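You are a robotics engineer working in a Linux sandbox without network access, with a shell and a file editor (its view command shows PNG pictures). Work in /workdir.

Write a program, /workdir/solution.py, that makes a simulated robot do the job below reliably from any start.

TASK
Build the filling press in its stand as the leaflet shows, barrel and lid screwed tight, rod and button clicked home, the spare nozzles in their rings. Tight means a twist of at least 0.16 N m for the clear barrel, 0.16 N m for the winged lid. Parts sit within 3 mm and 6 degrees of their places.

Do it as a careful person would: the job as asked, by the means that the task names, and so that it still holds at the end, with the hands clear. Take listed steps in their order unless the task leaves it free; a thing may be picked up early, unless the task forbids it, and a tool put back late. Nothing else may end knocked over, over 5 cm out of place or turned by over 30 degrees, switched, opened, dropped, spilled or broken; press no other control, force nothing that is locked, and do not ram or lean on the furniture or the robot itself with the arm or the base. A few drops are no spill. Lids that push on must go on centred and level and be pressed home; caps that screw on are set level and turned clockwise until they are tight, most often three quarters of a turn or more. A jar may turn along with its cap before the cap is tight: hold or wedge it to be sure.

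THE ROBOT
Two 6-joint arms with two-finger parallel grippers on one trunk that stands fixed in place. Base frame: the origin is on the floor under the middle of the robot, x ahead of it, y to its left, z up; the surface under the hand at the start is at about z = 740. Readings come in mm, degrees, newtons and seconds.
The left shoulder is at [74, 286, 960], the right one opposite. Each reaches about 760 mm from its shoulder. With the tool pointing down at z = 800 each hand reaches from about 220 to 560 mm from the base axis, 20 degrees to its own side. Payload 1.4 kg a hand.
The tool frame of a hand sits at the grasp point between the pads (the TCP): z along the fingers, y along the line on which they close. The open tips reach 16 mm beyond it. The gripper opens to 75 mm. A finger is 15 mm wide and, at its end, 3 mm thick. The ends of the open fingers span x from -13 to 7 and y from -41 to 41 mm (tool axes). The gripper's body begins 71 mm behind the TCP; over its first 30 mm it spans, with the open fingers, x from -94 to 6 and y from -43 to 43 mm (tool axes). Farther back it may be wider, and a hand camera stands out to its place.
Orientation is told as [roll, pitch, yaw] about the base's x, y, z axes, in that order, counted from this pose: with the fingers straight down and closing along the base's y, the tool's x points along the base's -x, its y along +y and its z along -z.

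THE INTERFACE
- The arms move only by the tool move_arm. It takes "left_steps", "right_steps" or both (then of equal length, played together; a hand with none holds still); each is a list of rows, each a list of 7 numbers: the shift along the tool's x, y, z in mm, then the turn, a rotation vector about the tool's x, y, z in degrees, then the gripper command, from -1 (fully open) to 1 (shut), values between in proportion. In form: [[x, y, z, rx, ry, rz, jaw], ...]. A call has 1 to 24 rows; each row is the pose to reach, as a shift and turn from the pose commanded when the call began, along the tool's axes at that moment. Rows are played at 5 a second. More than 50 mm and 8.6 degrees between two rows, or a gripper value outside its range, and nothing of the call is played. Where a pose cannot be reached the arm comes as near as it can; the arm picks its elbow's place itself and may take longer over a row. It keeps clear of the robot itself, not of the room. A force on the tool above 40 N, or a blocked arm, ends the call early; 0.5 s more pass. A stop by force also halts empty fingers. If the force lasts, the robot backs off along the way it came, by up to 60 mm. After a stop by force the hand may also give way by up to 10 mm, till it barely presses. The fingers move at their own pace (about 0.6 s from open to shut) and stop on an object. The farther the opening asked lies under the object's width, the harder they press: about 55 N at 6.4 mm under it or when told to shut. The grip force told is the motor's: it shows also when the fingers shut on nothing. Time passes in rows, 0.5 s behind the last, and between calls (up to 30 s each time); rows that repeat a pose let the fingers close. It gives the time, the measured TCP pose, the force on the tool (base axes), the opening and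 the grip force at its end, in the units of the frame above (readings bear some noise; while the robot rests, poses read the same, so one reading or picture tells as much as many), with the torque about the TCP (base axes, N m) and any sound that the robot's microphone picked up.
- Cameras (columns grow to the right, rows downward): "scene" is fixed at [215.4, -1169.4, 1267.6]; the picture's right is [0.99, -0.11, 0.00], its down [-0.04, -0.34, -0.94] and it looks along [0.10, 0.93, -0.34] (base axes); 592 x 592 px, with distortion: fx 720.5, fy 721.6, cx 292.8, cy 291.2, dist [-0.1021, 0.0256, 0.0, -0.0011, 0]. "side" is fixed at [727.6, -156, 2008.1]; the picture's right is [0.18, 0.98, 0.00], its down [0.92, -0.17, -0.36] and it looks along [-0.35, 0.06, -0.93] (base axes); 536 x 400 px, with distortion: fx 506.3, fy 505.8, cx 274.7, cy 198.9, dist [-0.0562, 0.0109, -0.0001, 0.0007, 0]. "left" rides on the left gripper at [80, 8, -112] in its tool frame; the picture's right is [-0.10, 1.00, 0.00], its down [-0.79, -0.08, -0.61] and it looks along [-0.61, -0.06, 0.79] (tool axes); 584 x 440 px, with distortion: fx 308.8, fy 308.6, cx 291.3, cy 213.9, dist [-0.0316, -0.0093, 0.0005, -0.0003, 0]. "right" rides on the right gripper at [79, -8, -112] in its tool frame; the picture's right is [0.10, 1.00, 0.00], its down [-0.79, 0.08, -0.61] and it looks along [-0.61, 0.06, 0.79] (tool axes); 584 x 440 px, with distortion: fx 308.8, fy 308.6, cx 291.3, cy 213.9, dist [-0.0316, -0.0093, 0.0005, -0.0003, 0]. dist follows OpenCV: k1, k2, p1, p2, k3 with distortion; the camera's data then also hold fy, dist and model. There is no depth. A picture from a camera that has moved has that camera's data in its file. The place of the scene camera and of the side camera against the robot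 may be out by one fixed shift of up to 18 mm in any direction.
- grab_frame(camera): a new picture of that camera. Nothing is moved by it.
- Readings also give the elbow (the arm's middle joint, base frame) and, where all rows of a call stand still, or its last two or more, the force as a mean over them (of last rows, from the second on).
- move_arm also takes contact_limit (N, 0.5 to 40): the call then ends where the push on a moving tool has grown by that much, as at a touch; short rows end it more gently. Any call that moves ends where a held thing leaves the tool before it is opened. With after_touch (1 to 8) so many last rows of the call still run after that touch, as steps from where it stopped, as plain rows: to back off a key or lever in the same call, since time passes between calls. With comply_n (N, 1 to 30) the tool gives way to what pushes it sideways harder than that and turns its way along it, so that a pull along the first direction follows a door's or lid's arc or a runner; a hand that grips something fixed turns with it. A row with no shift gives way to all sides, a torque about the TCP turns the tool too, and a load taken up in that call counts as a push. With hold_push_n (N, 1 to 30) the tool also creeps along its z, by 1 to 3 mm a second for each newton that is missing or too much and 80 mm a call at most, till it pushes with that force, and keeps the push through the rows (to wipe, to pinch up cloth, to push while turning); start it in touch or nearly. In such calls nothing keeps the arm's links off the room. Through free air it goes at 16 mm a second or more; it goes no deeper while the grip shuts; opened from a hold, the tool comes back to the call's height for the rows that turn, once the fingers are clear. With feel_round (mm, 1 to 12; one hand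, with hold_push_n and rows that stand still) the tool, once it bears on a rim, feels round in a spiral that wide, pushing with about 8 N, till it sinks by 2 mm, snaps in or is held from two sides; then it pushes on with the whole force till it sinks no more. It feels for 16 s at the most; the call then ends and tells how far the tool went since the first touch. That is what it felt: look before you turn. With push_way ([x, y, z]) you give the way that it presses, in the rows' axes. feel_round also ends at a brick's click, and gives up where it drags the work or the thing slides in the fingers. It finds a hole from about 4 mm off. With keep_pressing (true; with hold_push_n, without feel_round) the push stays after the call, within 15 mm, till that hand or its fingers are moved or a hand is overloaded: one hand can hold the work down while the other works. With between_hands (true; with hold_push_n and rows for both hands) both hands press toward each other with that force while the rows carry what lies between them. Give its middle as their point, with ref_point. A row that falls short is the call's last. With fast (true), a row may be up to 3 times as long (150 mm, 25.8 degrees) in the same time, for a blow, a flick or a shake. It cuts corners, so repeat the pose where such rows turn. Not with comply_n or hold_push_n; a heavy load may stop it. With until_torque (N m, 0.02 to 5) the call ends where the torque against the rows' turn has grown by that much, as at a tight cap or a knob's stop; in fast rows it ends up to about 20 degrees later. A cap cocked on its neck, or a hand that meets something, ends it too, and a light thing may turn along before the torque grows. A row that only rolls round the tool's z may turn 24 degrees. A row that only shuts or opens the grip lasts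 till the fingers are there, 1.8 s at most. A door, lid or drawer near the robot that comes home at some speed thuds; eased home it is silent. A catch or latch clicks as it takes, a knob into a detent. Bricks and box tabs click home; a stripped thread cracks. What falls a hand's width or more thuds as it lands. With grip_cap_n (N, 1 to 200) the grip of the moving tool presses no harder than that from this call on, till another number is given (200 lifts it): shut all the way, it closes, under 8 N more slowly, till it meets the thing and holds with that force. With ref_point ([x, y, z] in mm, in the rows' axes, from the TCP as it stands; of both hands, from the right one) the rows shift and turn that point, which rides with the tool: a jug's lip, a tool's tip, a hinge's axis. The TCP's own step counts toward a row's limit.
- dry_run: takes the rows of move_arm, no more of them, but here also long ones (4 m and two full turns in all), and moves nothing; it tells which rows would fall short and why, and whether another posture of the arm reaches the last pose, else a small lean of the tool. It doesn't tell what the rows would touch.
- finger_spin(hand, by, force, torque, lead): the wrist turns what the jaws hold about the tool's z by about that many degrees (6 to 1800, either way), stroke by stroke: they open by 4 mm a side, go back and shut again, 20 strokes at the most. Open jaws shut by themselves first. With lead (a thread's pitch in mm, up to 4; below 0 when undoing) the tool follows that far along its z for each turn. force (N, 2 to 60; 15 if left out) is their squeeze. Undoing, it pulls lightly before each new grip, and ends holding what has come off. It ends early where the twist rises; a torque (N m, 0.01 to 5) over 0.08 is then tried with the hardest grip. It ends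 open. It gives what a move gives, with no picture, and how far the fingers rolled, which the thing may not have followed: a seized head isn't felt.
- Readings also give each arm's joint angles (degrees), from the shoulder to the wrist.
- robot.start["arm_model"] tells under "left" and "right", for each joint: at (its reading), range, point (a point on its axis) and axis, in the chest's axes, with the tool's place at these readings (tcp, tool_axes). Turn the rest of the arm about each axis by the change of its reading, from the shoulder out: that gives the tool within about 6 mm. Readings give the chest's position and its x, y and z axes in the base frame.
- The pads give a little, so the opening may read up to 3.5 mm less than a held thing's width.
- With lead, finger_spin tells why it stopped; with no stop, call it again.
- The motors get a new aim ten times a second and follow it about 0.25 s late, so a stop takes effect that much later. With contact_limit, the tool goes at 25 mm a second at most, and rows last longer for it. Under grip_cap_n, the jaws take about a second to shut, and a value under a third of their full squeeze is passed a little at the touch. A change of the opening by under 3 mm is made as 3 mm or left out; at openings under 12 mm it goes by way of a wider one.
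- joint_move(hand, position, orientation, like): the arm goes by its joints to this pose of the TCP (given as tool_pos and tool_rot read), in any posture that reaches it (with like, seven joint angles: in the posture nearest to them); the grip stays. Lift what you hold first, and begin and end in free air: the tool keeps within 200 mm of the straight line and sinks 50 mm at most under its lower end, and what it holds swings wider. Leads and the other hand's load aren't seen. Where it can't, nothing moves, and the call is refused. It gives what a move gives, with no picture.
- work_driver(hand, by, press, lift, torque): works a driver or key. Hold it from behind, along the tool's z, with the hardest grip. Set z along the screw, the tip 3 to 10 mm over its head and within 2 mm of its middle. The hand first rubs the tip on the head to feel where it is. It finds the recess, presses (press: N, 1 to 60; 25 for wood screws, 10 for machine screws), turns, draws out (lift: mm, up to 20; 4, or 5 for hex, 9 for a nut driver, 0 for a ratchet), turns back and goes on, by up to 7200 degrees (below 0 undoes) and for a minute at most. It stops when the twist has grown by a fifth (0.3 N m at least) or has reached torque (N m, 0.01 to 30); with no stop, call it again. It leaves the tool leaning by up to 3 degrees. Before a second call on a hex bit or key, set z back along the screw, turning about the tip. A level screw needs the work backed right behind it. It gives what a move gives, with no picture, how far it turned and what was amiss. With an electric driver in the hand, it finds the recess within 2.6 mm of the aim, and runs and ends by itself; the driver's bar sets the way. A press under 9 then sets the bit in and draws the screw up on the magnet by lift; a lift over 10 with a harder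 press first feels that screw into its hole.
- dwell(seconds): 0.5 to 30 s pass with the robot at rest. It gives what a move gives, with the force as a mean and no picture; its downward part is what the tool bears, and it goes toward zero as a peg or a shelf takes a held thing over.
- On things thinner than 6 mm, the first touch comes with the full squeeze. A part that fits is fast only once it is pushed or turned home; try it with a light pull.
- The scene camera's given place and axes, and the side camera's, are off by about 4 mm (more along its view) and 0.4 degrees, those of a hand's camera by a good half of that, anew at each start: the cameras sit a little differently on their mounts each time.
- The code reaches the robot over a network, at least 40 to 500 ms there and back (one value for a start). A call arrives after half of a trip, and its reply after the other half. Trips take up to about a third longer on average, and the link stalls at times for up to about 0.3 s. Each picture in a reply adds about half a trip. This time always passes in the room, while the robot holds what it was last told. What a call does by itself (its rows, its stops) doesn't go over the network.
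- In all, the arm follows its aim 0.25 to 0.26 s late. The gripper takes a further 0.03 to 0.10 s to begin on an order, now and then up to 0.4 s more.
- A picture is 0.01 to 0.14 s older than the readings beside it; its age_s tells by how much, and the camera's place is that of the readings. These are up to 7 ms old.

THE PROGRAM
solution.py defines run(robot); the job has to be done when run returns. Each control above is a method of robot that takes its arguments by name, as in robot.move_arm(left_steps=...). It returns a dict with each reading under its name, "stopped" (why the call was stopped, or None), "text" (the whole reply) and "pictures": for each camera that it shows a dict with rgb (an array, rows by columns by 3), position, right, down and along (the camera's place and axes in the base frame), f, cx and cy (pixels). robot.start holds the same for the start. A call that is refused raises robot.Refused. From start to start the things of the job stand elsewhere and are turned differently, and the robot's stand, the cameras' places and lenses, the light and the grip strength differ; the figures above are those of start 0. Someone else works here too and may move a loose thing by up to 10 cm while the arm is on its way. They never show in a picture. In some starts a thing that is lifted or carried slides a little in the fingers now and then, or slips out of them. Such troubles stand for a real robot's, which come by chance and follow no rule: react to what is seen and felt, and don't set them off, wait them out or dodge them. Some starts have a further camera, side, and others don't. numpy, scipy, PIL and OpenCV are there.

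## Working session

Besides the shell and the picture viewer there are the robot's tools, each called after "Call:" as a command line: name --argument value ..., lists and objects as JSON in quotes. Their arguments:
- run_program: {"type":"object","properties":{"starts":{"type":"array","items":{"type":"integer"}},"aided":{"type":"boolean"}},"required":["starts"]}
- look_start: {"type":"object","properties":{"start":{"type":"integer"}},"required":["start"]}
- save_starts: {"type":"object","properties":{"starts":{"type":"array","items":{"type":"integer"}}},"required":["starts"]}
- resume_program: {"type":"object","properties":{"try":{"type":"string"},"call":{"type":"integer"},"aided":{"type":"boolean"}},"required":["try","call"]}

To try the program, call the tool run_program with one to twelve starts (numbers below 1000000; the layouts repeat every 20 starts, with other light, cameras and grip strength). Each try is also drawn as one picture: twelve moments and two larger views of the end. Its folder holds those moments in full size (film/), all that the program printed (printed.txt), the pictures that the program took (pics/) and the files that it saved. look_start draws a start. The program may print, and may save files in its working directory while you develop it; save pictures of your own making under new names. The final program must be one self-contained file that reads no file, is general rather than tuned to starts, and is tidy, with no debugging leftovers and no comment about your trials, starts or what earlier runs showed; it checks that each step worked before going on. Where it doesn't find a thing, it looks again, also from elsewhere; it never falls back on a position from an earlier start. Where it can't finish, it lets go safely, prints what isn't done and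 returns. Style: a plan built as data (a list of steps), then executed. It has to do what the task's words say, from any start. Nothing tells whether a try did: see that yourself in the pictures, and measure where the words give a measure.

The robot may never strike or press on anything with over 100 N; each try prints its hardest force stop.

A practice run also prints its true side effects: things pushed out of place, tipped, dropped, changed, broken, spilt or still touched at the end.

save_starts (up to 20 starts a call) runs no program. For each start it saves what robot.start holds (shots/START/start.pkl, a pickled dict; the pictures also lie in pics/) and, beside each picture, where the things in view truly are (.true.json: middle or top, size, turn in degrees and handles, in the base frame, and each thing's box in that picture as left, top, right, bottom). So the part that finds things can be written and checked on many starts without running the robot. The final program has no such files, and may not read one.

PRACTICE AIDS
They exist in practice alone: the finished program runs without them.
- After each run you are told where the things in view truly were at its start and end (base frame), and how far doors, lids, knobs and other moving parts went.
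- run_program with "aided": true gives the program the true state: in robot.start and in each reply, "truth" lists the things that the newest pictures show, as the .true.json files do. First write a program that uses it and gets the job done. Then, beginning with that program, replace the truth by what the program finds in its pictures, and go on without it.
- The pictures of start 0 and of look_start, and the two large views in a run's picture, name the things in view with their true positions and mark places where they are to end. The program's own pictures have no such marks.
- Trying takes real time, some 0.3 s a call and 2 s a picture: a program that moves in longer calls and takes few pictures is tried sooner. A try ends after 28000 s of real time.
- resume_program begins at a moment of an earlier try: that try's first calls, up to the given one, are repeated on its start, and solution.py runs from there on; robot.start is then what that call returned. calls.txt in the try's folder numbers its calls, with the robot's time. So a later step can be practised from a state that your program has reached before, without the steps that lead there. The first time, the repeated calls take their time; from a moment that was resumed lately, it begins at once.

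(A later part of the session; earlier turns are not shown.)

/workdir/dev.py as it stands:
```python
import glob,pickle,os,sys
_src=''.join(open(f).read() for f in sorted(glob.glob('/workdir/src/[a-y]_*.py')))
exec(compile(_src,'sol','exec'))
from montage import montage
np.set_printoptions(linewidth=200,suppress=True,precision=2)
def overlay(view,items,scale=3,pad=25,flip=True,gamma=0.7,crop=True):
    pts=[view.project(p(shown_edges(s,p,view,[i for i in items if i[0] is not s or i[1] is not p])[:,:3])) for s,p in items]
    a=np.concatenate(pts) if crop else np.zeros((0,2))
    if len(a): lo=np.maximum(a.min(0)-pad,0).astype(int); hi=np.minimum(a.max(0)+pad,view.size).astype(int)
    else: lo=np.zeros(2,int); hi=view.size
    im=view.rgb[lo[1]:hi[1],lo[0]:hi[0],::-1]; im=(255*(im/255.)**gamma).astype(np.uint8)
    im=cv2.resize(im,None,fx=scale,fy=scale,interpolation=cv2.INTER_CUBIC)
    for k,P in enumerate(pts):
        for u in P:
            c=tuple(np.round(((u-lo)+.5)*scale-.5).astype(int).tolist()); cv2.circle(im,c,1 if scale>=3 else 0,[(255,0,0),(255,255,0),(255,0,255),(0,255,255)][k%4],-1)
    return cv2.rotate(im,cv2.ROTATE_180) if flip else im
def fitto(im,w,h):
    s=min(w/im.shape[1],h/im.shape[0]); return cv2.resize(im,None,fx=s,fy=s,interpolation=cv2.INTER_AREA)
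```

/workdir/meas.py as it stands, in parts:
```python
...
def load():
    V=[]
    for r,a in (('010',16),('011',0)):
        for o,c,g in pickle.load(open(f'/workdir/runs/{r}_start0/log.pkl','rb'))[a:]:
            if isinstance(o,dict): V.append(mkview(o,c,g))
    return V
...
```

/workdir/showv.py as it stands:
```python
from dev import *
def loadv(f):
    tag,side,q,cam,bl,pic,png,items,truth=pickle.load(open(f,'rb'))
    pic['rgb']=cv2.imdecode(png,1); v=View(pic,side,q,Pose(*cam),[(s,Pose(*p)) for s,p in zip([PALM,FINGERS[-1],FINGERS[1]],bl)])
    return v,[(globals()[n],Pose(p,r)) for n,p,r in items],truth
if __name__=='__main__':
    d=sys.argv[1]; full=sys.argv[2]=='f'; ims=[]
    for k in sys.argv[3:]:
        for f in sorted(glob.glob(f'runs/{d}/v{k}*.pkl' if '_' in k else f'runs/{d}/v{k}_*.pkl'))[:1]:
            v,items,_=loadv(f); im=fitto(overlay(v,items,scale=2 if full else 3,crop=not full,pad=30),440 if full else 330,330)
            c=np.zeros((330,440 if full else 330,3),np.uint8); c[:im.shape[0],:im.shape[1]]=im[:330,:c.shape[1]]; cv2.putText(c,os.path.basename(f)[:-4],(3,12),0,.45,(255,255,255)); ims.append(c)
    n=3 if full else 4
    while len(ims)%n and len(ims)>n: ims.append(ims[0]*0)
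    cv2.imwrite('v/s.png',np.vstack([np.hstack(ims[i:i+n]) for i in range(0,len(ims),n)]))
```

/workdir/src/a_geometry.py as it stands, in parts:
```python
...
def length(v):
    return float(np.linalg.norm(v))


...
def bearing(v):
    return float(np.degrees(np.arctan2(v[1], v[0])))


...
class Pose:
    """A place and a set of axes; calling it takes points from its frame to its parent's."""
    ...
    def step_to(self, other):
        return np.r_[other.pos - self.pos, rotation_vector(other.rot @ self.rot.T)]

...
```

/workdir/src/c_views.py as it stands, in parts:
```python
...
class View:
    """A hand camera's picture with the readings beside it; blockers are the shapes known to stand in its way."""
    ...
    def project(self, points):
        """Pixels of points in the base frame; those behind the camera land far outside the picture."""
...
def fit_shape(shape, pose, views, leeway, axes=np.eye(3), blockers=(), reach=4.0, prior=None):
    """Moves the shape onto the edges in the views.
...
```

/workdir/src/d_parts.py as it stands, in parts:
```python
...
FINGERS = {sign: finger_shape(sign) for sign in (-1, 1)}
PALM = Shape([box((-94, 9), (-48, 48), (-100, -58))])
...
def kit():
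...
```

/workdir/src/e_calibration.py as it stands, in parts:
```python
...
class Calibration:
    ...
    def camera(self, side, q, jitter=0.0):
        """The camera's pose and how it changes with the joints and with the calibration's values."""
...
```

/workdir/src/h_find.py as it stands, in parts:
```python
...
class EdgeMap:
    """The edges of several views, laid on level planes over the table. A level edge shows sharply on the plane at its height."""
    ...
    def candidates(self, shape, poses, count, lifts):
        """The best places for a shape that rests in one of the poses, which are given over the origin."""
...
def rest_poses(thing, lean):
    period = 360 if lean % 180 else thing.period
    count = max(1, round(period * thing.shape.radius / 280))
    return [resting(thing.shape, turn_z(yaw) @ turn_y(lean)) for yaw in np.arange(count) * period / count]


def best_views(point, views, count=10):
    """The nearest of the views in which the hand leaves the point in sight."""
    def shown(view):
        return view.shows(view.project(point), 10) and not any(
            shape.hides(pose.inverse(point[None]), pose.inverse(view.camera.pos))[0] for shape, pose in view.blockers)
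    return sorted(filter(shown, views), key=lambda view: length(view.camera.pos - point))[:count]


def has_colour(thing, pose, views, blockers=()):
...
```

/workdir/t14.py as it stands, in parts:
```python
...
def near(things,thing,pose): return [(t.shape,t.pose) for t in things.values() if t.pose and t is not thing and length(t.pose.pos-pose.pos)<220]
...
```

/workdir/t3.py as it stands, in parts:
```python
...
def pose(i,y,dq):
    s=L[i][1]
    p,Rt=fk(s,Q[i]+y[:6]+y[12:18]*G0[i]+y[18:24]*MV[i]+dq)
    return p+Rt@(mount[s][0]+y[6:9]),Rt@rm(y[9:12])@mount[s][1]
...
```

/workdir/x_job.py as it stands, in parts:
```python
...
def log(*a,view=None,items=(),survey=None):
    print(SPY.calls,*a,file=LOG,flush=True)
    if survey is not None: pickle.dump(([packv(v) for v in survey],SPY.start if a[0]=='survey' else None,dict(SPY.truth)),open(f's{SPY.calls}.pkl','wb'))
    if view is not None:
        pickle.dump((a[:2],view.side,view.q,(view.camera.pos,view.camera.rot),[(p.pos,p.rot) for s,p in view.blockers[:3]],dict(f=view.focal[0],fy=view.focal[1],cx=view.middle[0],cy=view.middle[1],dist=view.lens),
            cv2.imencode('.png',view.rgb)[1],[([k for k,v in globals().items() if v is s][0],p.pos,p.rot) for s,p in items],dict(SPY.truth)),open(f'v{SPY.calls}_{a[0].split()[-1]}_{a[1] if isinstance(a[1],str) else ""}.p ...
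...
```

```bash
cd /workdir && cat runs/021_start0/log.txt | cut -c1-170 | grep -v '>>' | tail -n +1 | head -150
```

```text
75 survey 24
75   find stand 0.85 (array([446.82, -40.14, 763.5 ]), 0) ([446.0, -48.0, 765.0], [740.0, 790.0], 84.0, 0)
75   find block 0.84 (array([240.91,  13.01, 756.  ]), 0) ([242.0, 14.0, 756.0], [740.0, 772.0], -103.0, 0)
75   find ring 0.87 (array([ 351.8, -228.2,  747.5]), 0) ([353.0, -226.0, 747.0], [740.0, 755.0], -128.0, 0)
75   find lid 0.73 (array([ 227.93, -282.01,  751.5 ]), 0) ([230.0, -279.0, 751.0], [740.0, 763.0], 124.0, 0)
75   find button 0.91 (array([329.38,  -9.08, 751.5 ]), 0) ([329.0, -7.0, 752.0], [740.0, 765.0], 128.0, 0)
75   find piston 0.85 (array([ 510.12, -188.4 ,  751.35]), 0) ([510.0, -185.0, 751.0], [740.0, 763.0], -85.0, 0)
75   find barrel 0.74 (array([ 517.31, -283.4 ,  760.4 ]), 90) ([517.0, -280.0, 760.0], [740.0, 781.0], -174.0, 90)
75   find green nozzle 0.92 (array([427.33, 102.37, 759.  ]), 0) ([426.0, 105.0, 759.0], [740.0, 778.0], -93.0, 0)
75   find pink nozzle 0.91 (array([250.87, 191.29, 759.  ]), 0) ([250.0, 192.0, 759.0], [740.0, 778.0], -4.0, 0)
75   find yellow nozzle 0.9 (array([359.73, 187.65, 759.  ]), 0) ([358.0, 189.0, 759.0], [740.0, 778.0], 24.0, 0)
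75   find rod 0.81 (array([226.31, -51.63, 798.  ]), 0) ([227.0, -50.0, 798.0], [744.0, 852.0], -103.0, 0)
75 ===== green nozzle
75 take green nozzle left tilt 15 26.5 [427.32 102.81 740.  ] to goal
79   measure green nozzle 0.86 168 [-0.12  0.43 -0.15 -0.05  0.04 -0.01]
83   grip [ 0.52 -0.72  1.19 -0.03  0.06  0.03] 25.9
86   in hand 0.79 143 [-0.22 -1.01  0.85  0.9   0.4  -0.99]
89   in hand 0.8 143 [ 0.88 -0.19 -0.69  0.43  0.8  -0.49]
89   measure stand 0.84 1065 [-1.59  1.35  2.55 -0.16  0.2   0.04]
94    over at [ 1.4  0.1 12.4] lean [ 0.2 -0.1] yaw 0.2 F [-0.1 -0.1  0.6]
95    lowered at [-0.1  1.4  1.1] lean [ 0.1 -0.1] yaw -0.0 F [ 0.4 -0.3 -2.1]
99   measure stand 0.76 1170 [-0.4  -1.37  2.49 -0.16  0.17 -0.1 ]
99   check green nozzle 0.8 147 [-0.31  0.46  0.78 -0.89 -0.1   4.64]
99 truth ([447.0, -29.0, 779.0], [760.0, 798.0], -117.0, 0)
99 ===== pink nozzle
99 take pink nozzle left tilt 0 26.5 [251.15 191.88 740.  ] to goal
102   measure pink nozzle 0.82 149 [ 1.69 -0.54  0.94 -0.04  0.01  6.  ]
107   grip [-0.72 -0.44 -0.34 -0.02 -0.14 -0.28] 25.9
110   in hand 0.93 131 [-0.52 -0.21 -1.16 -0.16 -0.34 -0.  ]
113   in hand 0.93 129 [ 0.62  0.11 -0.55  0.03  0.41 -0.  ]
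113   measure stand 0.9 776 [1.54 0.5  1.71 0.04 0.08 0.23]
119    over at [-0.4  1.2 14.1] lean [ 0.1 -0.2] yaw 0.1 F [0.3 0.2 0.2]
120    lowered at [-0.5  0.2  2.3] lean [-0.1  0. ] yaw 0.1 F [ 0.3  0.2 -1.9]
124   measure stand 0.84 781 [-0.15 -0.09  1.95  0.03  0.11  0.01]
124   check pink nozzle 0.93 150 [-0.48  0.38  1.75  0.48  0.06 -1.04]
124 truth ([452.0, 13.0, 779.0], [760.0, 798.0], 119.0, 0)
124 ===== ring
124 take ring right tilt 0 7.5 [ 352.88 -228.8   740.  ] to goal
128   measure ring 0.95 390 [ 2.04  1.49 -0.11 -0.01  0.05 -0.07]
134   grip [-1.83 -0.42 -1.   -0.    0.14  0.05] 49.0
137   in hand 0.97 371 [-0.22  0.97  0.23 -0.09  0.21 -0.13]
140   in hand 0.96 370 [-0.    0.01  0.07 -0.05  0.07 -0.03]
140   measure stand 0.82 751 [-0.58  0.63  1.87 -0.07  0.08  0.03]
143    over at [ 0.4 -0.1 10.4] lean [-0.1 -0.2] yaw -0.2 F [-0.1 -0.   0.1]
144    touch at [-0.9  1.1  6.5] lean [-0.  -0.1] yaw 0.1 F [-0.1 -0.1 -2.9]
145    rocked at [ 0.6 -1.   1.2] lean [0.  0.2] yaw -0.0 F [ 0.1 -0.  -2.1]
146    pushed at [ 0.3 -0.9  1. ] lean [0.1 0.3] yaw -0.0 F [ 0.3  0.1 -2.9]
151   measure stand 0.78 1046 [ 0.49 -0.68  2.39 -0.    0.09 -0.11]
151   check ring 0.91 375 [ 0.25  0.36  0.38 -0.02  0.14 -0.14]
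151 truth ([442.0, -88.0, 791.0], [784.0, 799.0], -96.0, 0)
151 ===== yellow nozzle
151 take yellow nozzle left tilt 22 26.5 [359.98 188.12 740.  ] to goal
155   measure yellow nozzle 0.93 168 [ 0.25 -0.23  0.46  0.03  0.05 -6.  ]
161   grip [-1.69  0.79 -1.41  0.08  0.19 -0.15] 25.9
164   in hand 0.87 138 [ 0.59 -0.26  0.62 -0.09  0.75  0.14]
167   in hand 0.79 137 [ 0.2   0.38 -0.07 -0.16  0.39  0.27]
167   measure stand 0.85 568 [-1.27  0.47  1.68 -0.11  0.25 -0.21]
172    over at [ 0.5  1.7 22.4] lean [-0. -0.] yaw -0.0 F [-0.1  0.5  0.4]
173    lowered at [0.7 2.2 9.9] lean [ 0.3 -0.3] yaw -0.0 F [ 0.6 -0.2 -1.5]
177   measure stand 0.85 533 [-0.14 -0.21  1.83 -0.09  0.22 -0.07]
177   check yellow nozzle 0.77 145 [-0.53  0.54  2.6  -1.28  0.43 -2.33]
177 truth ([442.0, -89.0, 782.0], [763.0, 801.0], -19.0, 0)
177 ===== barrel
177 take barrel right tilt -45 70 [ 468.08 -288.4   760.4 ] ('relay', array([ 325., -300.,  740.]), np.True_)
181   measure barrel 0.72 298 [ 1.79  1.68 -1.83 -0.02  0.17  0.11]
186   grip [ 0.68  1.17 -0.11  0.02  0.1   0.18] 39.8
189    wider 0.76 0.68 [-2.61 -0.22  2.41  0.1  -0.15  0.28]
189   in hand 0.68 298 [-0.29 -0.23  0.17  0.09 -0.04  0.38]
193   in hand 0.88 298 [ 2.28  0.31 -1.45  0.02  0.65  0.08]
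195   put down [-0.73 -0.28  3.99 -0.41  0.4   0.23]
197 take barrel right tilt 8 70 [ 324.08 -300.5   740.  ] to goal
200   measure barrel 0.8 298 [-2.15 -2.18 -0.34  0.03  0.1  -0.09]
205   grip [ 0.84  0.79  1.38  0.06 -0.18 -0.1 ] 40.0
208   in hand 0.78 294 [-1.17  0.24 -0.57  0.21 -1.05 -0.1 ]
211   in hand 0.77 293 [ 0.17  0.06  0.11 -0.02  0.13  0.01]
211   measure stand 0.76 1107 [1.86 0.67 1.19 0.03 0.05 0.35]
217    over at [ 0.9 -0.  15.7] lean [-0.1 -0. ] yaw 0.0 F [ 0.1 -0.4 -0.7]
218    touch at [ 0.8  1.2 13. ] lean [0.2 0. ] yaw 0.2 F [ 0.5 -0.2 -2.9]
219    rocked at [ 1.2  1.8 12.9] lean [ 0.4 -0.3] yaw 0.1 F [ 0.3  0.1 -3.8]
220    rocked at [-1.9  1.3  7.6] lean [0.2 0.5] yaw -0.1 F [ 0.  -0.1 -2.4]
221    pushed at [-1.8  1.2  7.3] lean [-0.1  0.2] yaw 0.0 F [ 0.1 -0.2 -2.9]
226   turned 100.0 [0.11 0.1  0.1  0.15 0.07]
229   stroke right 8 70
233   measure stand 0.71 1131 [-0.46 -0.94  1.08  0.05  0.08  0.06]
238   grip [ 1.57  0.34  0.71  0.13 -0.15 -0.18] 39.8
248   turned 200.0 [0.12 0.12 0.15 0.09 0.14 0.1  0.08 0.07 0.1  0.12]
251   stroke right 8 70
255   measure stand 0.72 1141 [-0.13 -0.15  1.09  0.04  0.09 -0.03]
259   grip [-0.13  1.61 -0.05  0.01 -0.08  0.07] 40.0
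269   turned 200.0 [0.12 0.1  0.17 0.08 0.09 0.07 0.12 0.12 0.1  0.16]
272   stroke right 8 70
276   measure stand 0.71 1153 [ 0.13  0.23  1.1   0.03  0.1  -0.06]
281   grip [ 0.52  1.12 -0.94  0.11 -0.1  -0.18] 39.8
291   turned 200.0 [0.11 0.09 0.09 0.09 0.13 0.06 0.13 0.06 0.1  0.12]
294   stroke right 8 70
298   measure stand 0.73 1152 [ 0.05 -0.29  1.19  0.01  0.07  0.12]
303   grip [ 0.77  0.67 -2.22  0.03  0.03  0.13] 39.8
306   turned 36.0 [0.33 0.39 0.65]
306   tight after 736.0
311   measure stand 0.48 1071 [ 2.53  4.55 -0.25  0.    0.   -1.  ]
311   measure stand 0.78 1062 [ 0.69  0.41  1.53 -0.    0.02 -2.75]
311   check barrel 0.91 263 [ 0.35 -1.56  4.15  0.41  0.46  3.23]
311 truth ([440.0, -88.0, 837.0], [787.0, 887.0], 85.0, 0)
311 ===== piston
311 take piston right tilt 8 13 [ 510.07 -188.04  740.  ] to goal
314   measure piston 0.89 276 [ 1.09  0.36 -0.07  0.01 -0.01  0.  ]
319   grip [ 0.28  1.56  2.11  0.27 -0.02 -0.03] 16.6
322   in hand 0.88 206 [-0.53  0.86  0.91  0.11  0.17 -0.06]
325   in hand 0.85 209 [-0.1   0.02  0.25  0.08  0.15 -0.05]
325   measure stand 0.78 1091 [0.21 1.02 1.08 0.04 0.04 0.1 ]
329    over at [-0.1  1.2 91.2] lean [ 0.2 -0. ] yaw -0.1 F [ 0.2 -0.1  0.2]
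330    lowered at [-0.1 -0.2 75.9] lean [0.1 0.3] yaw -0.0 F [ 0.2 -0.  -1.3]
334   measure stand 0.78 1108 [-0.4  -0.37  0.97  0.04  0.03  0.04]
334   check piston 0.7 286 [ 0.02  0.5   0.57  1.14 -0.18  0.41]
334 truth ([440.0, -88.0, 812.0], [801.0, 824.0], -90.0, 0)
334 ===== rod
334 take rod right tilt -15 80 [226.3  -51.65 744.  ] to goal
337   measure rod 0.7 199 [ 1.59  0.67  0.04 -0.07 -0.09  6.02]
340   grip [-0.38 -0.77 -2.06 -0.23  0.29 -0.05] 10.7
341 TROUBLE the right arm was stopped: stopped in row 6 (right hand): the held thing left the tool; the commanded pose is now the measured one
359   locate rod 4
359   find rod 0.7 None ([231.0, -52.0, 798.0], [744.0, 852.0], -103.0, 7)
433   locate rod 24
433   find rod 0.6 None ([231.0, -52.0, 798.0], [744.0, 852.0], -103.0, 7)
433 TROUBLE the rod is nowhere to be seen
437 take rod right tilt 15 80 [229.66 -49.49 793.69] to goal
440   measure rod 0.37 201 [ 7.9   0.41 -0.2   0.05  0.01  0.14]
454   locate rod 4
454   find rod 0.7 None ([231.0, -52.0, 798.0], [744.0, 852.0], -103.0, 7)
528   locate rod 24
528   find rod 0.62 (array([171.91, 120.87, 746.1 ]), 90) ([231.0, -52.0, 798.0], [744.0, 852.0], -103.0, 7)
528 TROUBLE the rod lies where no hand can take it
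532 TROUBLE the rod lies where no hand can take it
536 TROUBLE the rod lies where no hand can take it
540 TROUBLE the rod lies where no hand can take it
```

```bash
cd /workdir && cat > lg.sh <<'EOF'
#!/bin/bash
# lg.sh run from to
awk -v a=$2 -v b=$3 '$1+0>=a && $1+0<=b' runs/$1/log.txt | sed -e 's/array//g' -e 's/  */ /g' -e 's/\[ /[/g' -e 's/ \]/]/g' -e 's/\.0\([],]\)/\1/g' | cut -c1-${4:-150}
EOF
chmod +x lg.sh; ./lg.sh 021_start1 76 700 | grep -v 'measure stand 0.[6-9]' | head -90; tail -n 5 runs/021_start0/calls.txt | cut -c1-200; grep -n '^34[01]' runs/021_start0/calls.txt | cut -c1-300
```

```text
79 measure green nozzle 0.27 165 [1.96 -7.4 0.05 0. -0.01 -6.]
98 locate green nozzle 6
98 find green nozzle 0.7 None ([333, 60, 751], [726, 775], 22, 69)
172 locate green nozzle 24
172 find green nozzle 0.6 None ([333, 60, 751], [726, 775], 22, 69)
172 TROUBLE the green nozzle is nowhere to be seen
176 take green nozzle left tilt 8 26.5 [365.01 15. 740.] to goal
180 measure green nozzle 0.23 163 [3.52 -5.51 -0.06 0.01 0.01 6.]
199 locate green nozzle 6
199 find green nozzle 0.7 None ([333, 60, 751], [726, 775], 22, 69)
273 locate green nozzle 24
273 find green nozzle 0.6 None ([333, 60, 751], [726, 775], 22, 69)
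273 TROUBLE the green nozzle is nowhere to be seen
277 take green nozzle left tilt 8 26.5 [365.01 15. 740.] to goal
281 measure green nozzle 0.27 165 [6.15 -5.89 0.04 0.01 -0. 0.]
300 locate green nozzle 6
300 find green nozzle 0.7 None ([333, 60, 751], [726, 775], 22, 69)
374 locate green nozzle 24
374 find green nozzle 0.6 (([330.3 , 58.17, 750.87]), 69) ([333, 60, 751], [726, 775], 22, 69)
374 take green nozzle right tilt -30 26.5 [319.53 72.27 744.06] to goal
378 measure green nozzle 0.83 149 [-0.1 1.92 0.8 -0.03 -0.02 1.87]
383 grip [1.41 1.13 0.39 0.23 -0.33 0.15] 25.5
386 in hand 0.92 110 [-0.21 -0.59 1.07 0.05 0.09 0.12]
390 wider 0.65 0.68 [0.03 -1.01 -3.53 0.55 -3.14 0.76]
390 in hand 0.68 114 [0.95 -0.53 -1.11 0.17 0.26 0.38]
394 over at [-0.2 0.2 13.1] lean [0.1 0.2] yaw -0.0 F [0.3 0.2 -0.8]
395 lowered at [1.5 1.1 4.] lean [0. -0.1] yaw 0.1 F [0.6 0. -1.1]
399 in hand 0.74 127 [0.51 -0.06 -0.15 0.09 0.59 0.2]
403 over at [-0.5 0.3 13.1] lean [0.2 -0.] yaw -0.1 F [-0.1 0.3 -0.1]
404 lowered at [1.6 0.8 4.5] lean [-0. -0.5] yaw 0.1 F [0.2 0.1 -1.6]
408 in hand 0.71 126 [-0.3 -0.24 -0.06 0.14 -0.39 0.48]
413 over at [-0.3 -0.5 12.8] lean [0.3 0.3] yaw -0.1 F [0.3 -0. 0.4]
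414 lowered at [1.3 -0. 3.4] lean [0.1 -0.2] yaw 0.1 F [0.4 -0.1 -1.2]
418 check green nozzle 0.83 125 [0.01 0.21 3.62 -0.36 0.68 0.]
418 truth ([495, 62, 779], [760, 798], 150, 0)
418 ===== pink nozzle
418 take pink nozzle left tilt 0 26.5 [374.81 203.38 740.] to goal
422 measure pink nozzle 0.95 149 [0.12 -0.52 0.57 0. -0. -5.99]
426 grip [0.85 0.15 -0.33 0.2 -0.03 -0.17] 26.0
429 in hand 0.94 142 [-0.37 0.79 -0.02 -0.09 0.05 -0.]
432 in hand 0.92 144 [0.65 0.09 -0.58 -0.12 0.49 0.]
438 over at [0.8 1.1 11.8] lean [0.1 0.] yaw 0.0 F [-0.5 -0.2 0.2]
439 lowered at [-0.7 0.7 2.4] lean [-0.1 0.2] yaw -0.1 F [0. -0.2 -2.2]
443 check pink nozzle 0.91 150 [-0.51 0.56 1.86 0.92 -0.21 -0.92]
443 truth ([505, 103, 779], [760, 798], 91, 0)
443 ===== ring
443 take ring right tilt 15 7.5 [262.23 -80.04 740.] to goal
447 measure ring 0.93 383 [0.58 0.91 1.64 0.13 0.07 -0.2]
452 grip [-1.65 -1.18 -0.96 -0.19 0.34 0.12] 49.0
455 in hand 0.91 352 [0.49 -0.36 -0.22 -0.49 -0.74 0.29]
458 in hand 0.89 352 [0.17 0. -0.22 -0.2 0.16 -0.07]
462 over at [-0.5 1.1 10.] lean [0.1 0.] yaw -0.1 F [0. -0.2 0.3]
463 touch at [-1.3 3.3 7.8] lean [0.3 0.3] yaw 0.0 F [1. 0.1 -3.]
464 rocked at [-1.6 2.7 6.2] lean [0.8 0.5] yaw 0.1 F [0.8 0.5 -3.7]
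465 rocked at [1.2 1.1 1.5] lean [-0. 0.] yaw 0.0 F [0.1 -0.5 -2.4]
466 pushed at [1.4 1.6 1.2] lean [0. -0.1] yaw 0.0 F [0. 0. -2.9]
471 check ring 0.86 337 [0.34 -0.32 0.2 0.24 0.57 -0.09]
471 truth ([479, 5, 791], [784, 799], -105, 0)
471 ===== yellow nozzle
471 take yellow nozzle right tilt 15 26.5 [348.28 -84.16 740.] to goal
474 measure yellow nozzle 0.89 169 [-1.07 0.93 0.61 -0. 0.04 6.]
479 grip [-1.14 -1.25 -0.55 -0.16 0.24 -0.15] 25.6
482 in hand 0.88 145 [0.15 -0.18 -0.33 -0.45 0.07 0.48]
485 in hand 0.8 148 [0.39 -0.09 -0.25 0.05 0.37 -0.06]
488 over at [0. 0.5 23.5] lean [0.3 0.2] yaw 0.1 F [0.3 0. 0.5]
489 lowered at [-0.7 2.2 8.6] lean [0.3 0.4] yaw 0.2 F [0.4 -0. -1.1]
493 check yellow nozzle 0.25 140 [-0.18 -0.78 0.77 0.25 -2.26 1.64]
493 truth ([476, 4, 821], [802, 840], 88, 0)
493 ===== barrel
493 take barrel right tilt -45 70 [484.24 -194.39 760.4] ('relay', ([275., -100., 740.]), np.True_)
496 measure barrel 0.28 294 [12.59 -3.68 0.75 0.02 -0.01 -6.18]
505 >> heard: thud
516 locate barrel 6
516 find barrel 0.7 None ([546, -162, 761], [732, 789], -20, 90)
590 locate barrel 24
590 find barrel 0.6 None ([546, -162, 761], [732, 789], -20, 90)
590 TROUBLE the barrel is nowhere to be seen
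594 take barrel right tilt -45 70 [519.06 -100.65 760.4] ('relay', ([275., -100., 740.]), np.True_)
597 measure barrel 0.25 298 [7.31 2.12 0.57 -0.02 0.01 -0.53]
617 locate barrel 6
617 find barrel 0.7 None ([546, -162, 761], [732, 789], -20, 90)
691 locate barrel 24
691 find barrel 0.6 None ([546, -162, 761], [732, 789], -20, 90)
691 TROUBLE the barrel is nowhere to be seen
695 take barrel right tilt -45 70 [519.06 -100.65 760.4] ('relay', ([275., -100., 740.]), np.True_)
698 measure barrel 0.29 298 [7.68 3.09 0.14 0.01 -0. -0.62]
537 831.4 s move_arm
538 832.5 s move_arm
539 834.3 s move_arm
540 835.1 s joint_move
541 838.4 s move_arm
340:340 524.7 s move_arm
341:341 526.4 s move_arm
```

```bash
cd /workdir && ./lg.sh 021_start3 170 420 | grep -v 'measure stand 0.[6-9]' | head -50; echo; ./lg.sh 021_start5 76 700 | grep -v 'measure stand 0.[6-9]' | grep -v 'grip\|in hand 0.[7-9]' | head -120
```

```text
173 over at [0.5 -0.4 24.9] lean [0.1 -0.1] yaw -0.0 F [0.2 0.3 -1.7]
174 lowered at [0.6 -1.3 10.2] lean [0. -0.1] yaw -0.0 F [0.1 0.1 -1.6]
178 check yellow nozzle 0.28 141 [-0.87 0.09 -2.05 0.75 1.99 -1.78]
178 truth ([527, 111, 821], [801, 840], -140, 2)
178 ===== barrel
178 take barrel right tilt -45 70 [573.02 -205.04 760.4] ('relay', ([300., -50., 740.]), np.True_)
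182 measure barrel 0.69 286 [-1.65 0.65 -1.21 -0.01 0.1 -0.45]
186 grip [-1.04 -0.31 -0.86 0.02 0.1 -0.14] 40.0
189 wider 0.74 0.62 [0.68 1.13 1.82 -0.29 0.16 -0.72]
189 in hand 0.74 298 [0.68 1.13 1.82 -0.29 0.16 -0.72]
192 in hand 0.77 298 [0.79 0.56 0.9 -0.09 0.65 -0.29]
194 put down [0.73 0.49 4.48 0.09 0.45 -0.41]
196 take barrel left tilt 15 70 [300.49 -49.4 740.] to goal
198 >> heard: thud
200 measure barrel 0.67 298 [-2.73 -0.99 0.29 -0.01 0.08 -5.91]
205 grip [0.22 0.43 -0.9 0.1 0.11 -0.2] 40.0
208 in hand 0.77 278 [-0.37 0.41 -1.26 -0.14 -0.97 0.14]
211 in hand 0.72 278 [-0.45 0.13 0.27 -0.09 -0.13 0.09]
215 over at [0.6 -2.4 16.1] lean [-0.4 -0.1] yaw -0.1 F [0.2 0.1 0.2]
216 touch at [0.7 -1.4 9.7] lean [-0.4 -0.] yaw -0.0 F [0.5 -0. 0.1]
217 rocked at [-0.7 -4.1 -2.] lean [-1.1 -0.3] yaw -0.1 F [-0.7 -0.2 -0.5]
218 pushed at [0.2 -5.8 -2.8] lean [-0.4 -0.1] yaw -0.2 F [0.2 -0.1 -2.8]
220 turned 40.0 [0.1 0.11]
223 stroke left 22 50
230 grip [-0.28 -0.03 -4.49 0.21 0.27 0.06] 40.0
237 turned 140.0 [0.09 0.17 0.13 0.16 0.1 0.09 0.12]
240 stroke left 22 70
248 grip [1.1 -0.51 0.06 -0.25 -0.03 0.12] 40.0
254 turned 120.0 [0.07 0.09 0.06 0.08 0.07 0.08]
257 stroke left 22 70
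267 TROUBLE the fingers did not get round the barrel
271 stroke left 15 50
278 grip [-0.43 0.53 0.71 -0.09 -0.04 0.07] 40.0
284 turned 120.0 [0.09 0.08 0.07 0.05 0.11 0.11]
287 stroke left 15 50
297 grip [-0.7 -0.27 -1.02 0.05 0.08 -0.08] 39.6
303 turned 120.0 [0.1 0.11 0.03 0.06 0.14 0.15]
306 stroke left 15 50
315 grip [-0.25 0.31 -1.8 0.19 0.2 -0.03] 40.0
322 turned 140.0 [0.11 0.07 0.1 0.14 0.12 0.18 0.08]
325 stroke left 22 50
333 grip [-0.24 -0.08 2.74 0.05 -0.22 0.] 39.6
340 turned 140.0 [0.07 0.08 0.11 0.12 0.04 0.03 0.13]
343 stroke left 22 50
351 grip [-0.5 1.13 -0.42 0.18 0.26 -0.04] 39.6
358 turned 140.0 [0.07 0.12 0.11 0.11 0.14 0.11 0.09]
361 stroke left 15 50
369 grip [0.6 -0. -0.87 -0.1 -0.03 -0.07] 39.2
375 turned 120.0 [0.12 0.11 0.08 0.05 0.03 0.12]
378 stroke left 15 50

78 measure green nozzle 0.92 169 [-1.86 1.84 1.36 0.02 0.02 -6.]
83 TROUBLE the fingers missed the green nozzle
107 locate green nozzle 6
107 find green nozzle 0.7 None ([313, 202, 751], [728, 774], 8, 69)
181 locate green nozzle 24
181 find green nozzle 0.65 (([304.07, 210.22, 750.87]), 69) ([313, 202, 751], [728, 774], 8, 69)
181 take green nozzle left tilt 45 26.5 [303.37 227.95 744.06] to goal
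185 measure green nozzle 0.8 174 [0.04 -1.18 0.92 0. -0. -0.47]
200 over at [-0.4 -0.3 12.1] lean [-0. -0.] yaw 0.1 F [-0.2 0. 0.]
201 lowered at [0.7 -0.7 0.2] lean [0.1 -0.1] yaw 0.1 F [0.8 -0.1 -1.6]
205 check green nozzle 0.83 137 [-0.04 -0.78 -0.29 -0.52 -0.09 -0.97]
205 truth ([576, -34, 779], [760, 798], 76, 0)
205 ===== pink nozzle
205 take pink nozzle left tilt 37 26.5 [599. 193.43 740.] to goal
208 measure pink nozzle 0.94 167 [0.74 -0.78 -1.52 -0.03 0.05 0.]
225 over at [0.2 -0.7 12.6] lean [-0.1 0.2] yaw 0.1 F [-0.1 0.4 0.9]
226 lowered at [-0.6 -0.5 -0.2] lean [-0.1 0.3] yaw 0.1 F [1. -0.3 -1.4]
230 check pink nozzle 0.91 137 [-0.3 -1. -0.18 -0.15 -0.22 -3.32]
230 truth ([576, -77, 779], [760, 798], -1, 0)
230 ===== ring
230 take ring left tilt 30 7.5 [465.59 82.58 740.] to goal
233 measure ring 0.98 375 [0.49 -0.22 -0.98 -0.02 0.17 0.03]
250 over at [0.7 0.1 11.5] lean [-0. -0.] yaw -0.0 F [0.1 0.1 0.6]
251 touch at [0.7 0.8 5.6] lean [0.3 -0.2] yaw 0.0 F [0.5 -0.2 -1.9]
252 rocked at [-0. -0.4 0.3] lean [-0.4 0.] yaw 0.2 F [-0.2 0.2 -2.2]
253 pushed at [0.1 -0.4 0.5] lean [-0. -0.1] yaw 0.1 F [0.1 -0.3 -3.1]
258 check ring 0.94 322 [-0.38 0.08 0.18 -0.27 0.8 -0.22]
258 truth ([577, 25, 791], [784, 799], 150, 0)
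258 ===== yellow nozzle
258 take yellow nozzle left tilt 30 26.5 [507.94 276.36 740.] to goal
261 measure yellow nozzle 0.89 169 [1.92 -0.68 -0.68 0.02 0.07 -0.02]
275 over at [0. -0.6 23.7] lean [-0.1 0.1] yaw -0.0 F [-0.1 0.1 0.6]
276 lowered at [-0.1 -1.1 10.4] lean [-0.2 0.] yaw 0.0 F [0.5 -0.2 -1.5]
280 check yellow nozzle 0.85 124 [-0.06 0.65 0.02 0.11 -0.59 -4.78]
280 truth ([577, 25, 782], [763, 801], -31, 0)
280 ===== barrel
280 take barrel left tilt -60 50 [406.28 1.32 760.4] ('relay', ([500., 250., 740.]), np.True_)
283 measure barrel 0.71 298 [0.81 -2.79 0.87 0.03 0.19 -0.05]
297 put down [-0.57 -0.45 1.48 0.23 0.36 -0.1]
299 take barrel left tilt 30 70 [499.37 249.6 740.] to goal
303 measure barrel 0.84 260 [-0.38 -0.12 0.56 -0.09 0.01 -5.92]
320 over at [0.5 -0.8 17.5] lean [-0.1 0.1] yaw -0.0 F [0.5 0.1 -0.4]
321 touch at [-0.5 -1.5 7.7] lean [-0.1 0.3] yaw 0.0 F [0.1 0.3 0.3]
322 rocked at [0.4 -2.1 6.3] lean [-1. 0.2] yaw -0.1 F [0.4 -0.2 -2.1]
323 pushed at [0.5 -1.7 7.2] lean [-0.1 -0.2] yaw -0.1 F [0.1 -0.4 -3.1]
324 turned 20.0 [0.19]
327 stroke left 45 70
341 turned 108.0 [0.16 0.13 0.2 0.19 0.28 0.31]
344 stroke left 45 70
360 turned 92.0 [0.16 0.21 0.16 0.23 0.22 0.25 0.18]
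363 stroke left 45 70
378 turned 104.0 [0.18 0.16 0.19 0.21 0.22 0.25 0.26]
381 stroke left 45 70
394 turned 104.0 [0.1 0.1 0.2 0.16 0.24 0.29 0.16]
397 stroke left 45 70
412 turned 104.0 [0.24 0.17 0.13 0.24 0.23 0.18 0.12]
415 stroke left 45 70
430 turned 108.0 [0.06 0.15 0.2 0.21 0.15 0.18]
433 stroke left 45 70
436 measure stand 1.0 9 [0.23 -1.6 0.05 -0.01 0. 1.41]
445 turned 88.0 [0.19 0.16 0.25 0.18 0.41]
445 tight after 728.0
450 check barrel 0.87 194 [-0.16 -0.2 1.01 -1.84 -0.01 -2.37]
450 truth ([577, 25, 837], [787, 887], -124, 180)
450 ===== piston
450 take piston right tilt 37 13 [499.71 -177.34 740.] to goal
454 measure piston 0.88 269 [3.76 2.82 -1.7 0. 0.01 6.]
470 over at [0.9 -0.5 91.2] lean [-0.4 -0.2] yaw -0.1 F [0.5 0.6 -0.5]
471 lowered at [0.4 -0.2 74.8] lean [-0.1 0.] yaw -0.2 F [-0.4 -0.2 0.5]
475 check piston 0.67 142 [-0.64 0.43 1.72 -2.58 0.7 0.31]
475 truth ([577, 25, 812], [801, 824], 12, 0)
475 ===== rod
475 take rod left tilt 37 80 [385.74 96.35 744.] to goal
479 measure rod 0.86 162 [1.98 -2.19 -0.11 -0.23 0.11 0.01]
495 put down [-3.09 0.15 -2.5 0.16 0.8 -0.2]
497 take rod left tilt 37 80 [496.31 150.25 740.] to goal
500 measure rod 0.94 151 [-5.72 0.91 -0.85 -0.22 0.07 -5.95]
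516 over at [-0.6 -2.8 11.5] lean [-0.5 0.1] yaw 0.0 F [-0.1 0.3 0.8]
517 touch at [0.2 -0.6 11.3] lean [-0. -0.1] yaw 0.0 F [0.6 -0.2 -1.1]
518 rocked at [1.2 -0.5 10.9] lean [-0.3 -0.6] yaw -0.0 F [0.2 -0.4 -3.4]
519 rocked at [1.2 -0.2 10.8] lean [-0.4 -0.5] yaw -0.0 F [0.3 -0.5 -3.2]
529 over at [-1.1 0.4 12.3] lean [-0.3 0.3] yaw -0.2 F [-0.4 0.2 1.3]
530 touch at [-0.3 2.4 6.6] lean [0. 0.] yaw 0.1 F [-0.3 0. 0.5]
531 rocked at [-0.3 1.9 1.2] lean [-0.9 -0.1] yaw -0.2 F [-0.7 -0.2 -1.2]
532 pushed at [-0.1 2.3 1.3] lean [0. -0.2] yaw -0.1 F [-0. -0.2 -2.9]
533 6 N at [0.1 3.1 1.] lean [0. -0.2] yaw -0.2 F [-0.3 -0.1 -5.5]
534 10 N at [-0.2 3.4 1.] lean [0.1 -0.1] yaw -0.1 F [-0.4 0.1 -9.2]
535 >> heard: snap
535 14 N at [-0.2 2.8 -0.6] lean [-0.1 0.1] yaw -0.2 F [-0.6 0.4 -12.3]
541 check rod 0.86 173 [0.47 0.8 -0.75 0.02 0.84 0.08]
541 truth ([576, 26, 867], [813, 921], -79, 0)
541 ===== lid
541 take lid left tilt 37 2.5 [381. -98.43 740.] to goal
544 measure lid 0.83 349 [-0.93 -2.8 1.11 -0.04 0.07 0.33]
558 over at [-0.2 -0.7 15.1] lean [-0.1 0.] yaw -90.0 F [-0.1 0.1 0.3]
559 touch at [-0.1 0.8 7.6] lean [0.3 0.1] yaw -89.9 F [0.4 -0.1 -1.3]
560 rocked at [0.5 0.4 1.] lean [-0.5 -0.] yaw 89.8 F [-1.1 0.3 -1.3]
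561 pushed at [1. 1. 0.8] lean [-0.1 -0.3] yaw 89.9 F [-0. -0.3 -2.8]
563 turned 40.0 [0.13 0.12]
566 stroke left 52 16.5
569 measure stand 0.0 0 [0. 0. 0. 0. 0. 0.]
569 measure stand 0.0 0 [0. 0. 0. 0. 0. -12.]
588 locate stand 6
588 find stand 0.7 None ([577, -15, 765], [740, 790], -90, 0)
662 locate stand 24
662 find stand 0.62 (([570.35, -16.17, 763.5]), 0) ([577, -15, 765], [740, 790], -90, 0)
662 TROUBLE the stand was not seen where it had been
666 stroke right 70 16.5
669 measure stand 0.0 0 [0. 0. 0. 0. 0. 0.]
669 measure stand 0.0 0 [0. 0. 0. 0. 0. -12.]
689 locate stand 6
689 find stand 0.7 None ([577, -15, 765], [740, 790], -90, 0)
```

```bash
cd /workdir && ./lg.sh 021_start5 475 500; ./lg.sh 021_start5 541 570; ./lg.sh 021_start5 700 1200 | grep -v stand | head -20; python3 showv.py 021_start5 f 450_check 541_check 555_hand 569_m 669_m 490 ; ls runs/021_start5/v4[89]*
```

```text
475 measure stand 0.78 23 [0.21 -3.23 -0.07 0. -0. -0.26]
475 check piston 0.67 142 [-0.64 0.43 1.72 -2.58 0.7 0.31]
475 truth ([577, 25, 812], [801, 824], 12, 0)
475 ===== rod
475 take rod left tilt 37 80 [385.74 96.35 744.] to goal
479 measure rod 0.86 162 [1.98 -2.19 -0.11 -0.23 0.11 0.01]
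484 grip [0.09 -0.04 -0.33 0. -0.05 0.09] 10.7
487 in hand 0.79 165 [-2.25 -0.17 1.5 -0.07 -1.78 0.2]
490 in hand 0.84 166 [-0.22 -0.27 0.37 0.05 0.02 -0.13]
490 measure stand 0.73 233 [4.24 0.9 -0.02 -0.01 0.17 0.84]
493 in hand 0.85 165 [0.05 0.07 0.14 -0.01 0.06 0.04]
495 put down [-3.09 0.15 -2.5 0.16 0.8 -0.2]
497 take rod left tilt 37 80 [496.31 150.25 740.] to goal
500 measure rod 0.94 151 [-5.72 0.91 -0.85 -0.22 0.07 -5.95]
541 measure stand 0.79 289 [-0.71 2.11 -0.09 -0.05 0.25 -0.04]
541 check rod 0.86 173 [0.47 0.8 -0.75 0.02 0.84 0.08]
541 truth ([576, 26, 867], [813, 921], -79, 0)
541 ===== lid
541 take lid left tilt 37 2.5 [381. -98.43 740.] to goal
544 measure lid 0.83 349 [-0.93 -2.8 1.11 -0.04 0.07 0.33]
548 grip [-0.06 -0.28 -0.95 0.09 -0.2 0.03] 47.9
551 in hand 0.86 298 [0.96 -0.57 0.35 0.41 0.51 0.06]
554 in hand 0.88 306 [0.22 -0.12 -0.22 0.35 0.24 0.2]
554 measure stand 0.77 274 [1.16 0.49 -0.08 -0.05 0.25 0.24]
558 over at [-0.2 -0.7 15.1] lean [-0.1 0.] yaw -90.0 F [-0.1 0.1 0.3]
559 touch at [-0.1 0.8 7.6] lean [0.3 0.1] yaw -89.9 F [0.4 -0.1 -1.3]
560 rocked at [0.5 0.4 1.] lean [-0.5 -0.] yaw 89.8 F [-1.1 0.3 -1.3]
561 pushed at [1. 1. 0.8] lean [-0.1 -0.3] yaw 89.9 F [-0. -0.3 -2.8]
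563 turned 40.0 [0.13 0.12]
566 stroke left 52 16.5
569 measure stand 0.0 0 [0. 0. 0. 0. 0. 0.]
569 measure stand 0.0 0 [0. 0. 0. 0. 0. -12.]
767 stroke right 70 16.5
868 stroke right 70 16.5
969 stroke right 70 16.5
1070 stroke right 70 16.5
runs/021_start5/v487_hand_.pkl
runs/021_start5/v490_hand_.pkl
runs/021_start5/v490_measure_stand.pkl
runs/021_start5/v493_hand_.pkl
```

View /workdir/v/s.png

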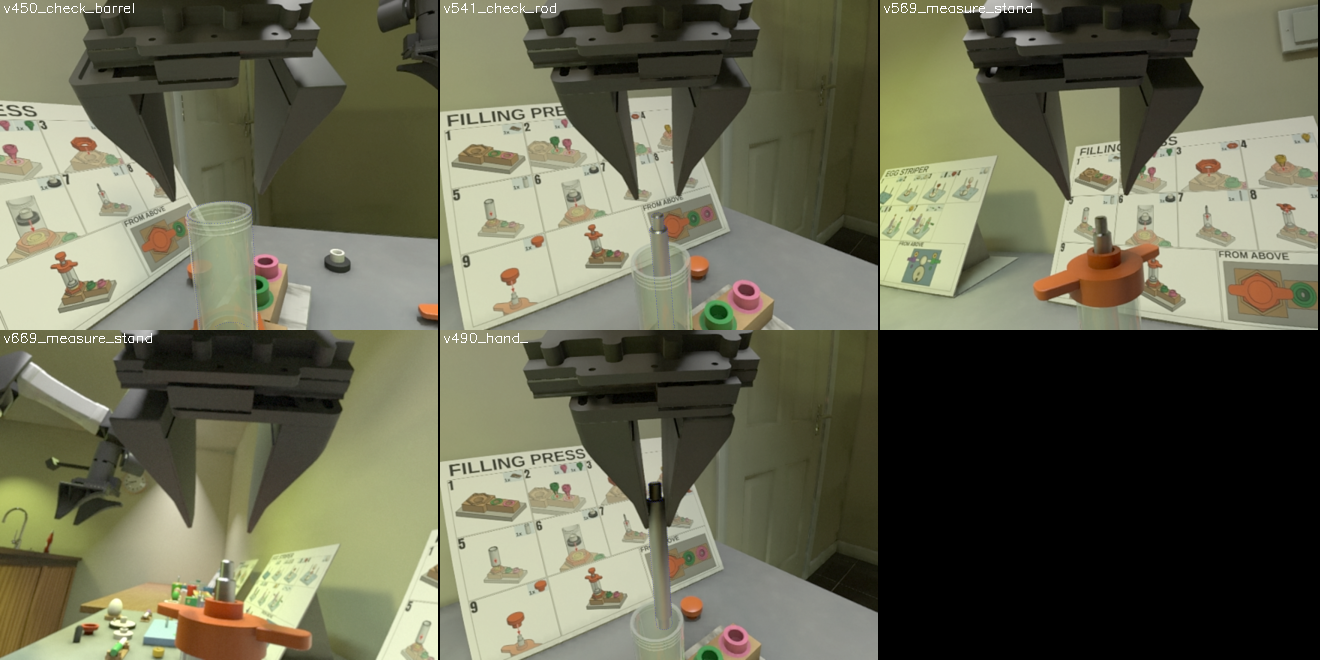

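```bash
cd /workdir && cat >> surv.py <<'EOF'
def unpack(p):
    side,q,cam,bl,pic,png=p; pic=dict(pic,rgb=cv2.imdecode(png,1))
    return View(pic,side,q,Pose(*cam),[(s,Pose(*p)) for s,p in zip([PALM,FINGERS[-1],FINGERS[1]],bl)])
def loads(run,call):
    V,start,T=pickle.load(open(f'runs/{run}/s{call}.pkl','rb')); return [unpack(v) for v in V],start,T
def crop(v,point,r=45,size=300):
    c=v.project(point); k=r*v.focal[0]/length(v.camera.pos-point)
    im=cv2.getRectSubPix(v.rgb,(int(2*k),int(2*k)),tuple(c.tolist()))[...,::-1]
    return cv2.rotate(cv2.resize((255*(im/255.)**.7).astype(np.uint8),(size,size),interpolation=cv2.INTER_CUBIC),cv2.ROTATE_180)
EOF
cat > t16.py <<'EOF'
from surv import *
rows=[]
for run,call,n in (('021_start1',98,'green nozzle'),('021_start1',516,'barrel'),('021_start5',107,'green nozzle'),('021_start0',359,'rod')):
    V,_,T=loads(run,call); th=kit()[n]; c=np.array(T[n]['centre']); E=EdgeMap(V); near=best_views(c,V)
    ims=[crop(v,c,th.shape.radius*1.6) for v in near[:6]]; rows.append(np.hstack(ims+[ims[0]*0]*(6-len(ims))))
    if n=='rod': continue
    lean=69 if 'noz' in n else 90
    C=E.candidates(th.shape,rest_poses(th,lean),30,(-1,0,1)); d=[length((p(th.shape.centre)-c)[:2]) for p in C]; k=int(np.argmin(d))
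    f=fit_shape(th.shape,C[k],near,(4,4,3,.3,.3,4))
    print(run,n,k,round(d[k]),has_colour(th,C[k],near),f.match,C[k].step_to(f.pose),[round(fit_shape(th.shape,f.pose,[v],(4,4,3,.3,.3,4)).match,2) for v in near],bearing(f.pose.axis),T[n]['yaw'])
cv2.imwrite('v/s.png',np.vstack(rows))
EOF
python3 t16.py
```

```text
021_start1 green nozzle 0 4 True 0.6654970760233918 [-0.   -0.07 -0.46  0.01  0.01  2.02] [0.94, 0.82, 0.85, 0.83, 0.77] -50.91676675521773 22.0
021_start1 barrel 0 3 True 0.6368068251066423 [ 0.36  0.92  0.01  0.27 -0.11  0.6 ] [0.7, 0.62, 0.66, 0.79, 0.82, 0.82] 68.70771657166716 -20.0
021_start5 green nozzle 0 14 True 0.5389447236180904 [ 1.52 -0.05 -1.53  0.07 -0.   -2.26] [0.86, 0.88, 0.93, 0.84, 0.83] -86.96571944854601 8.0
```

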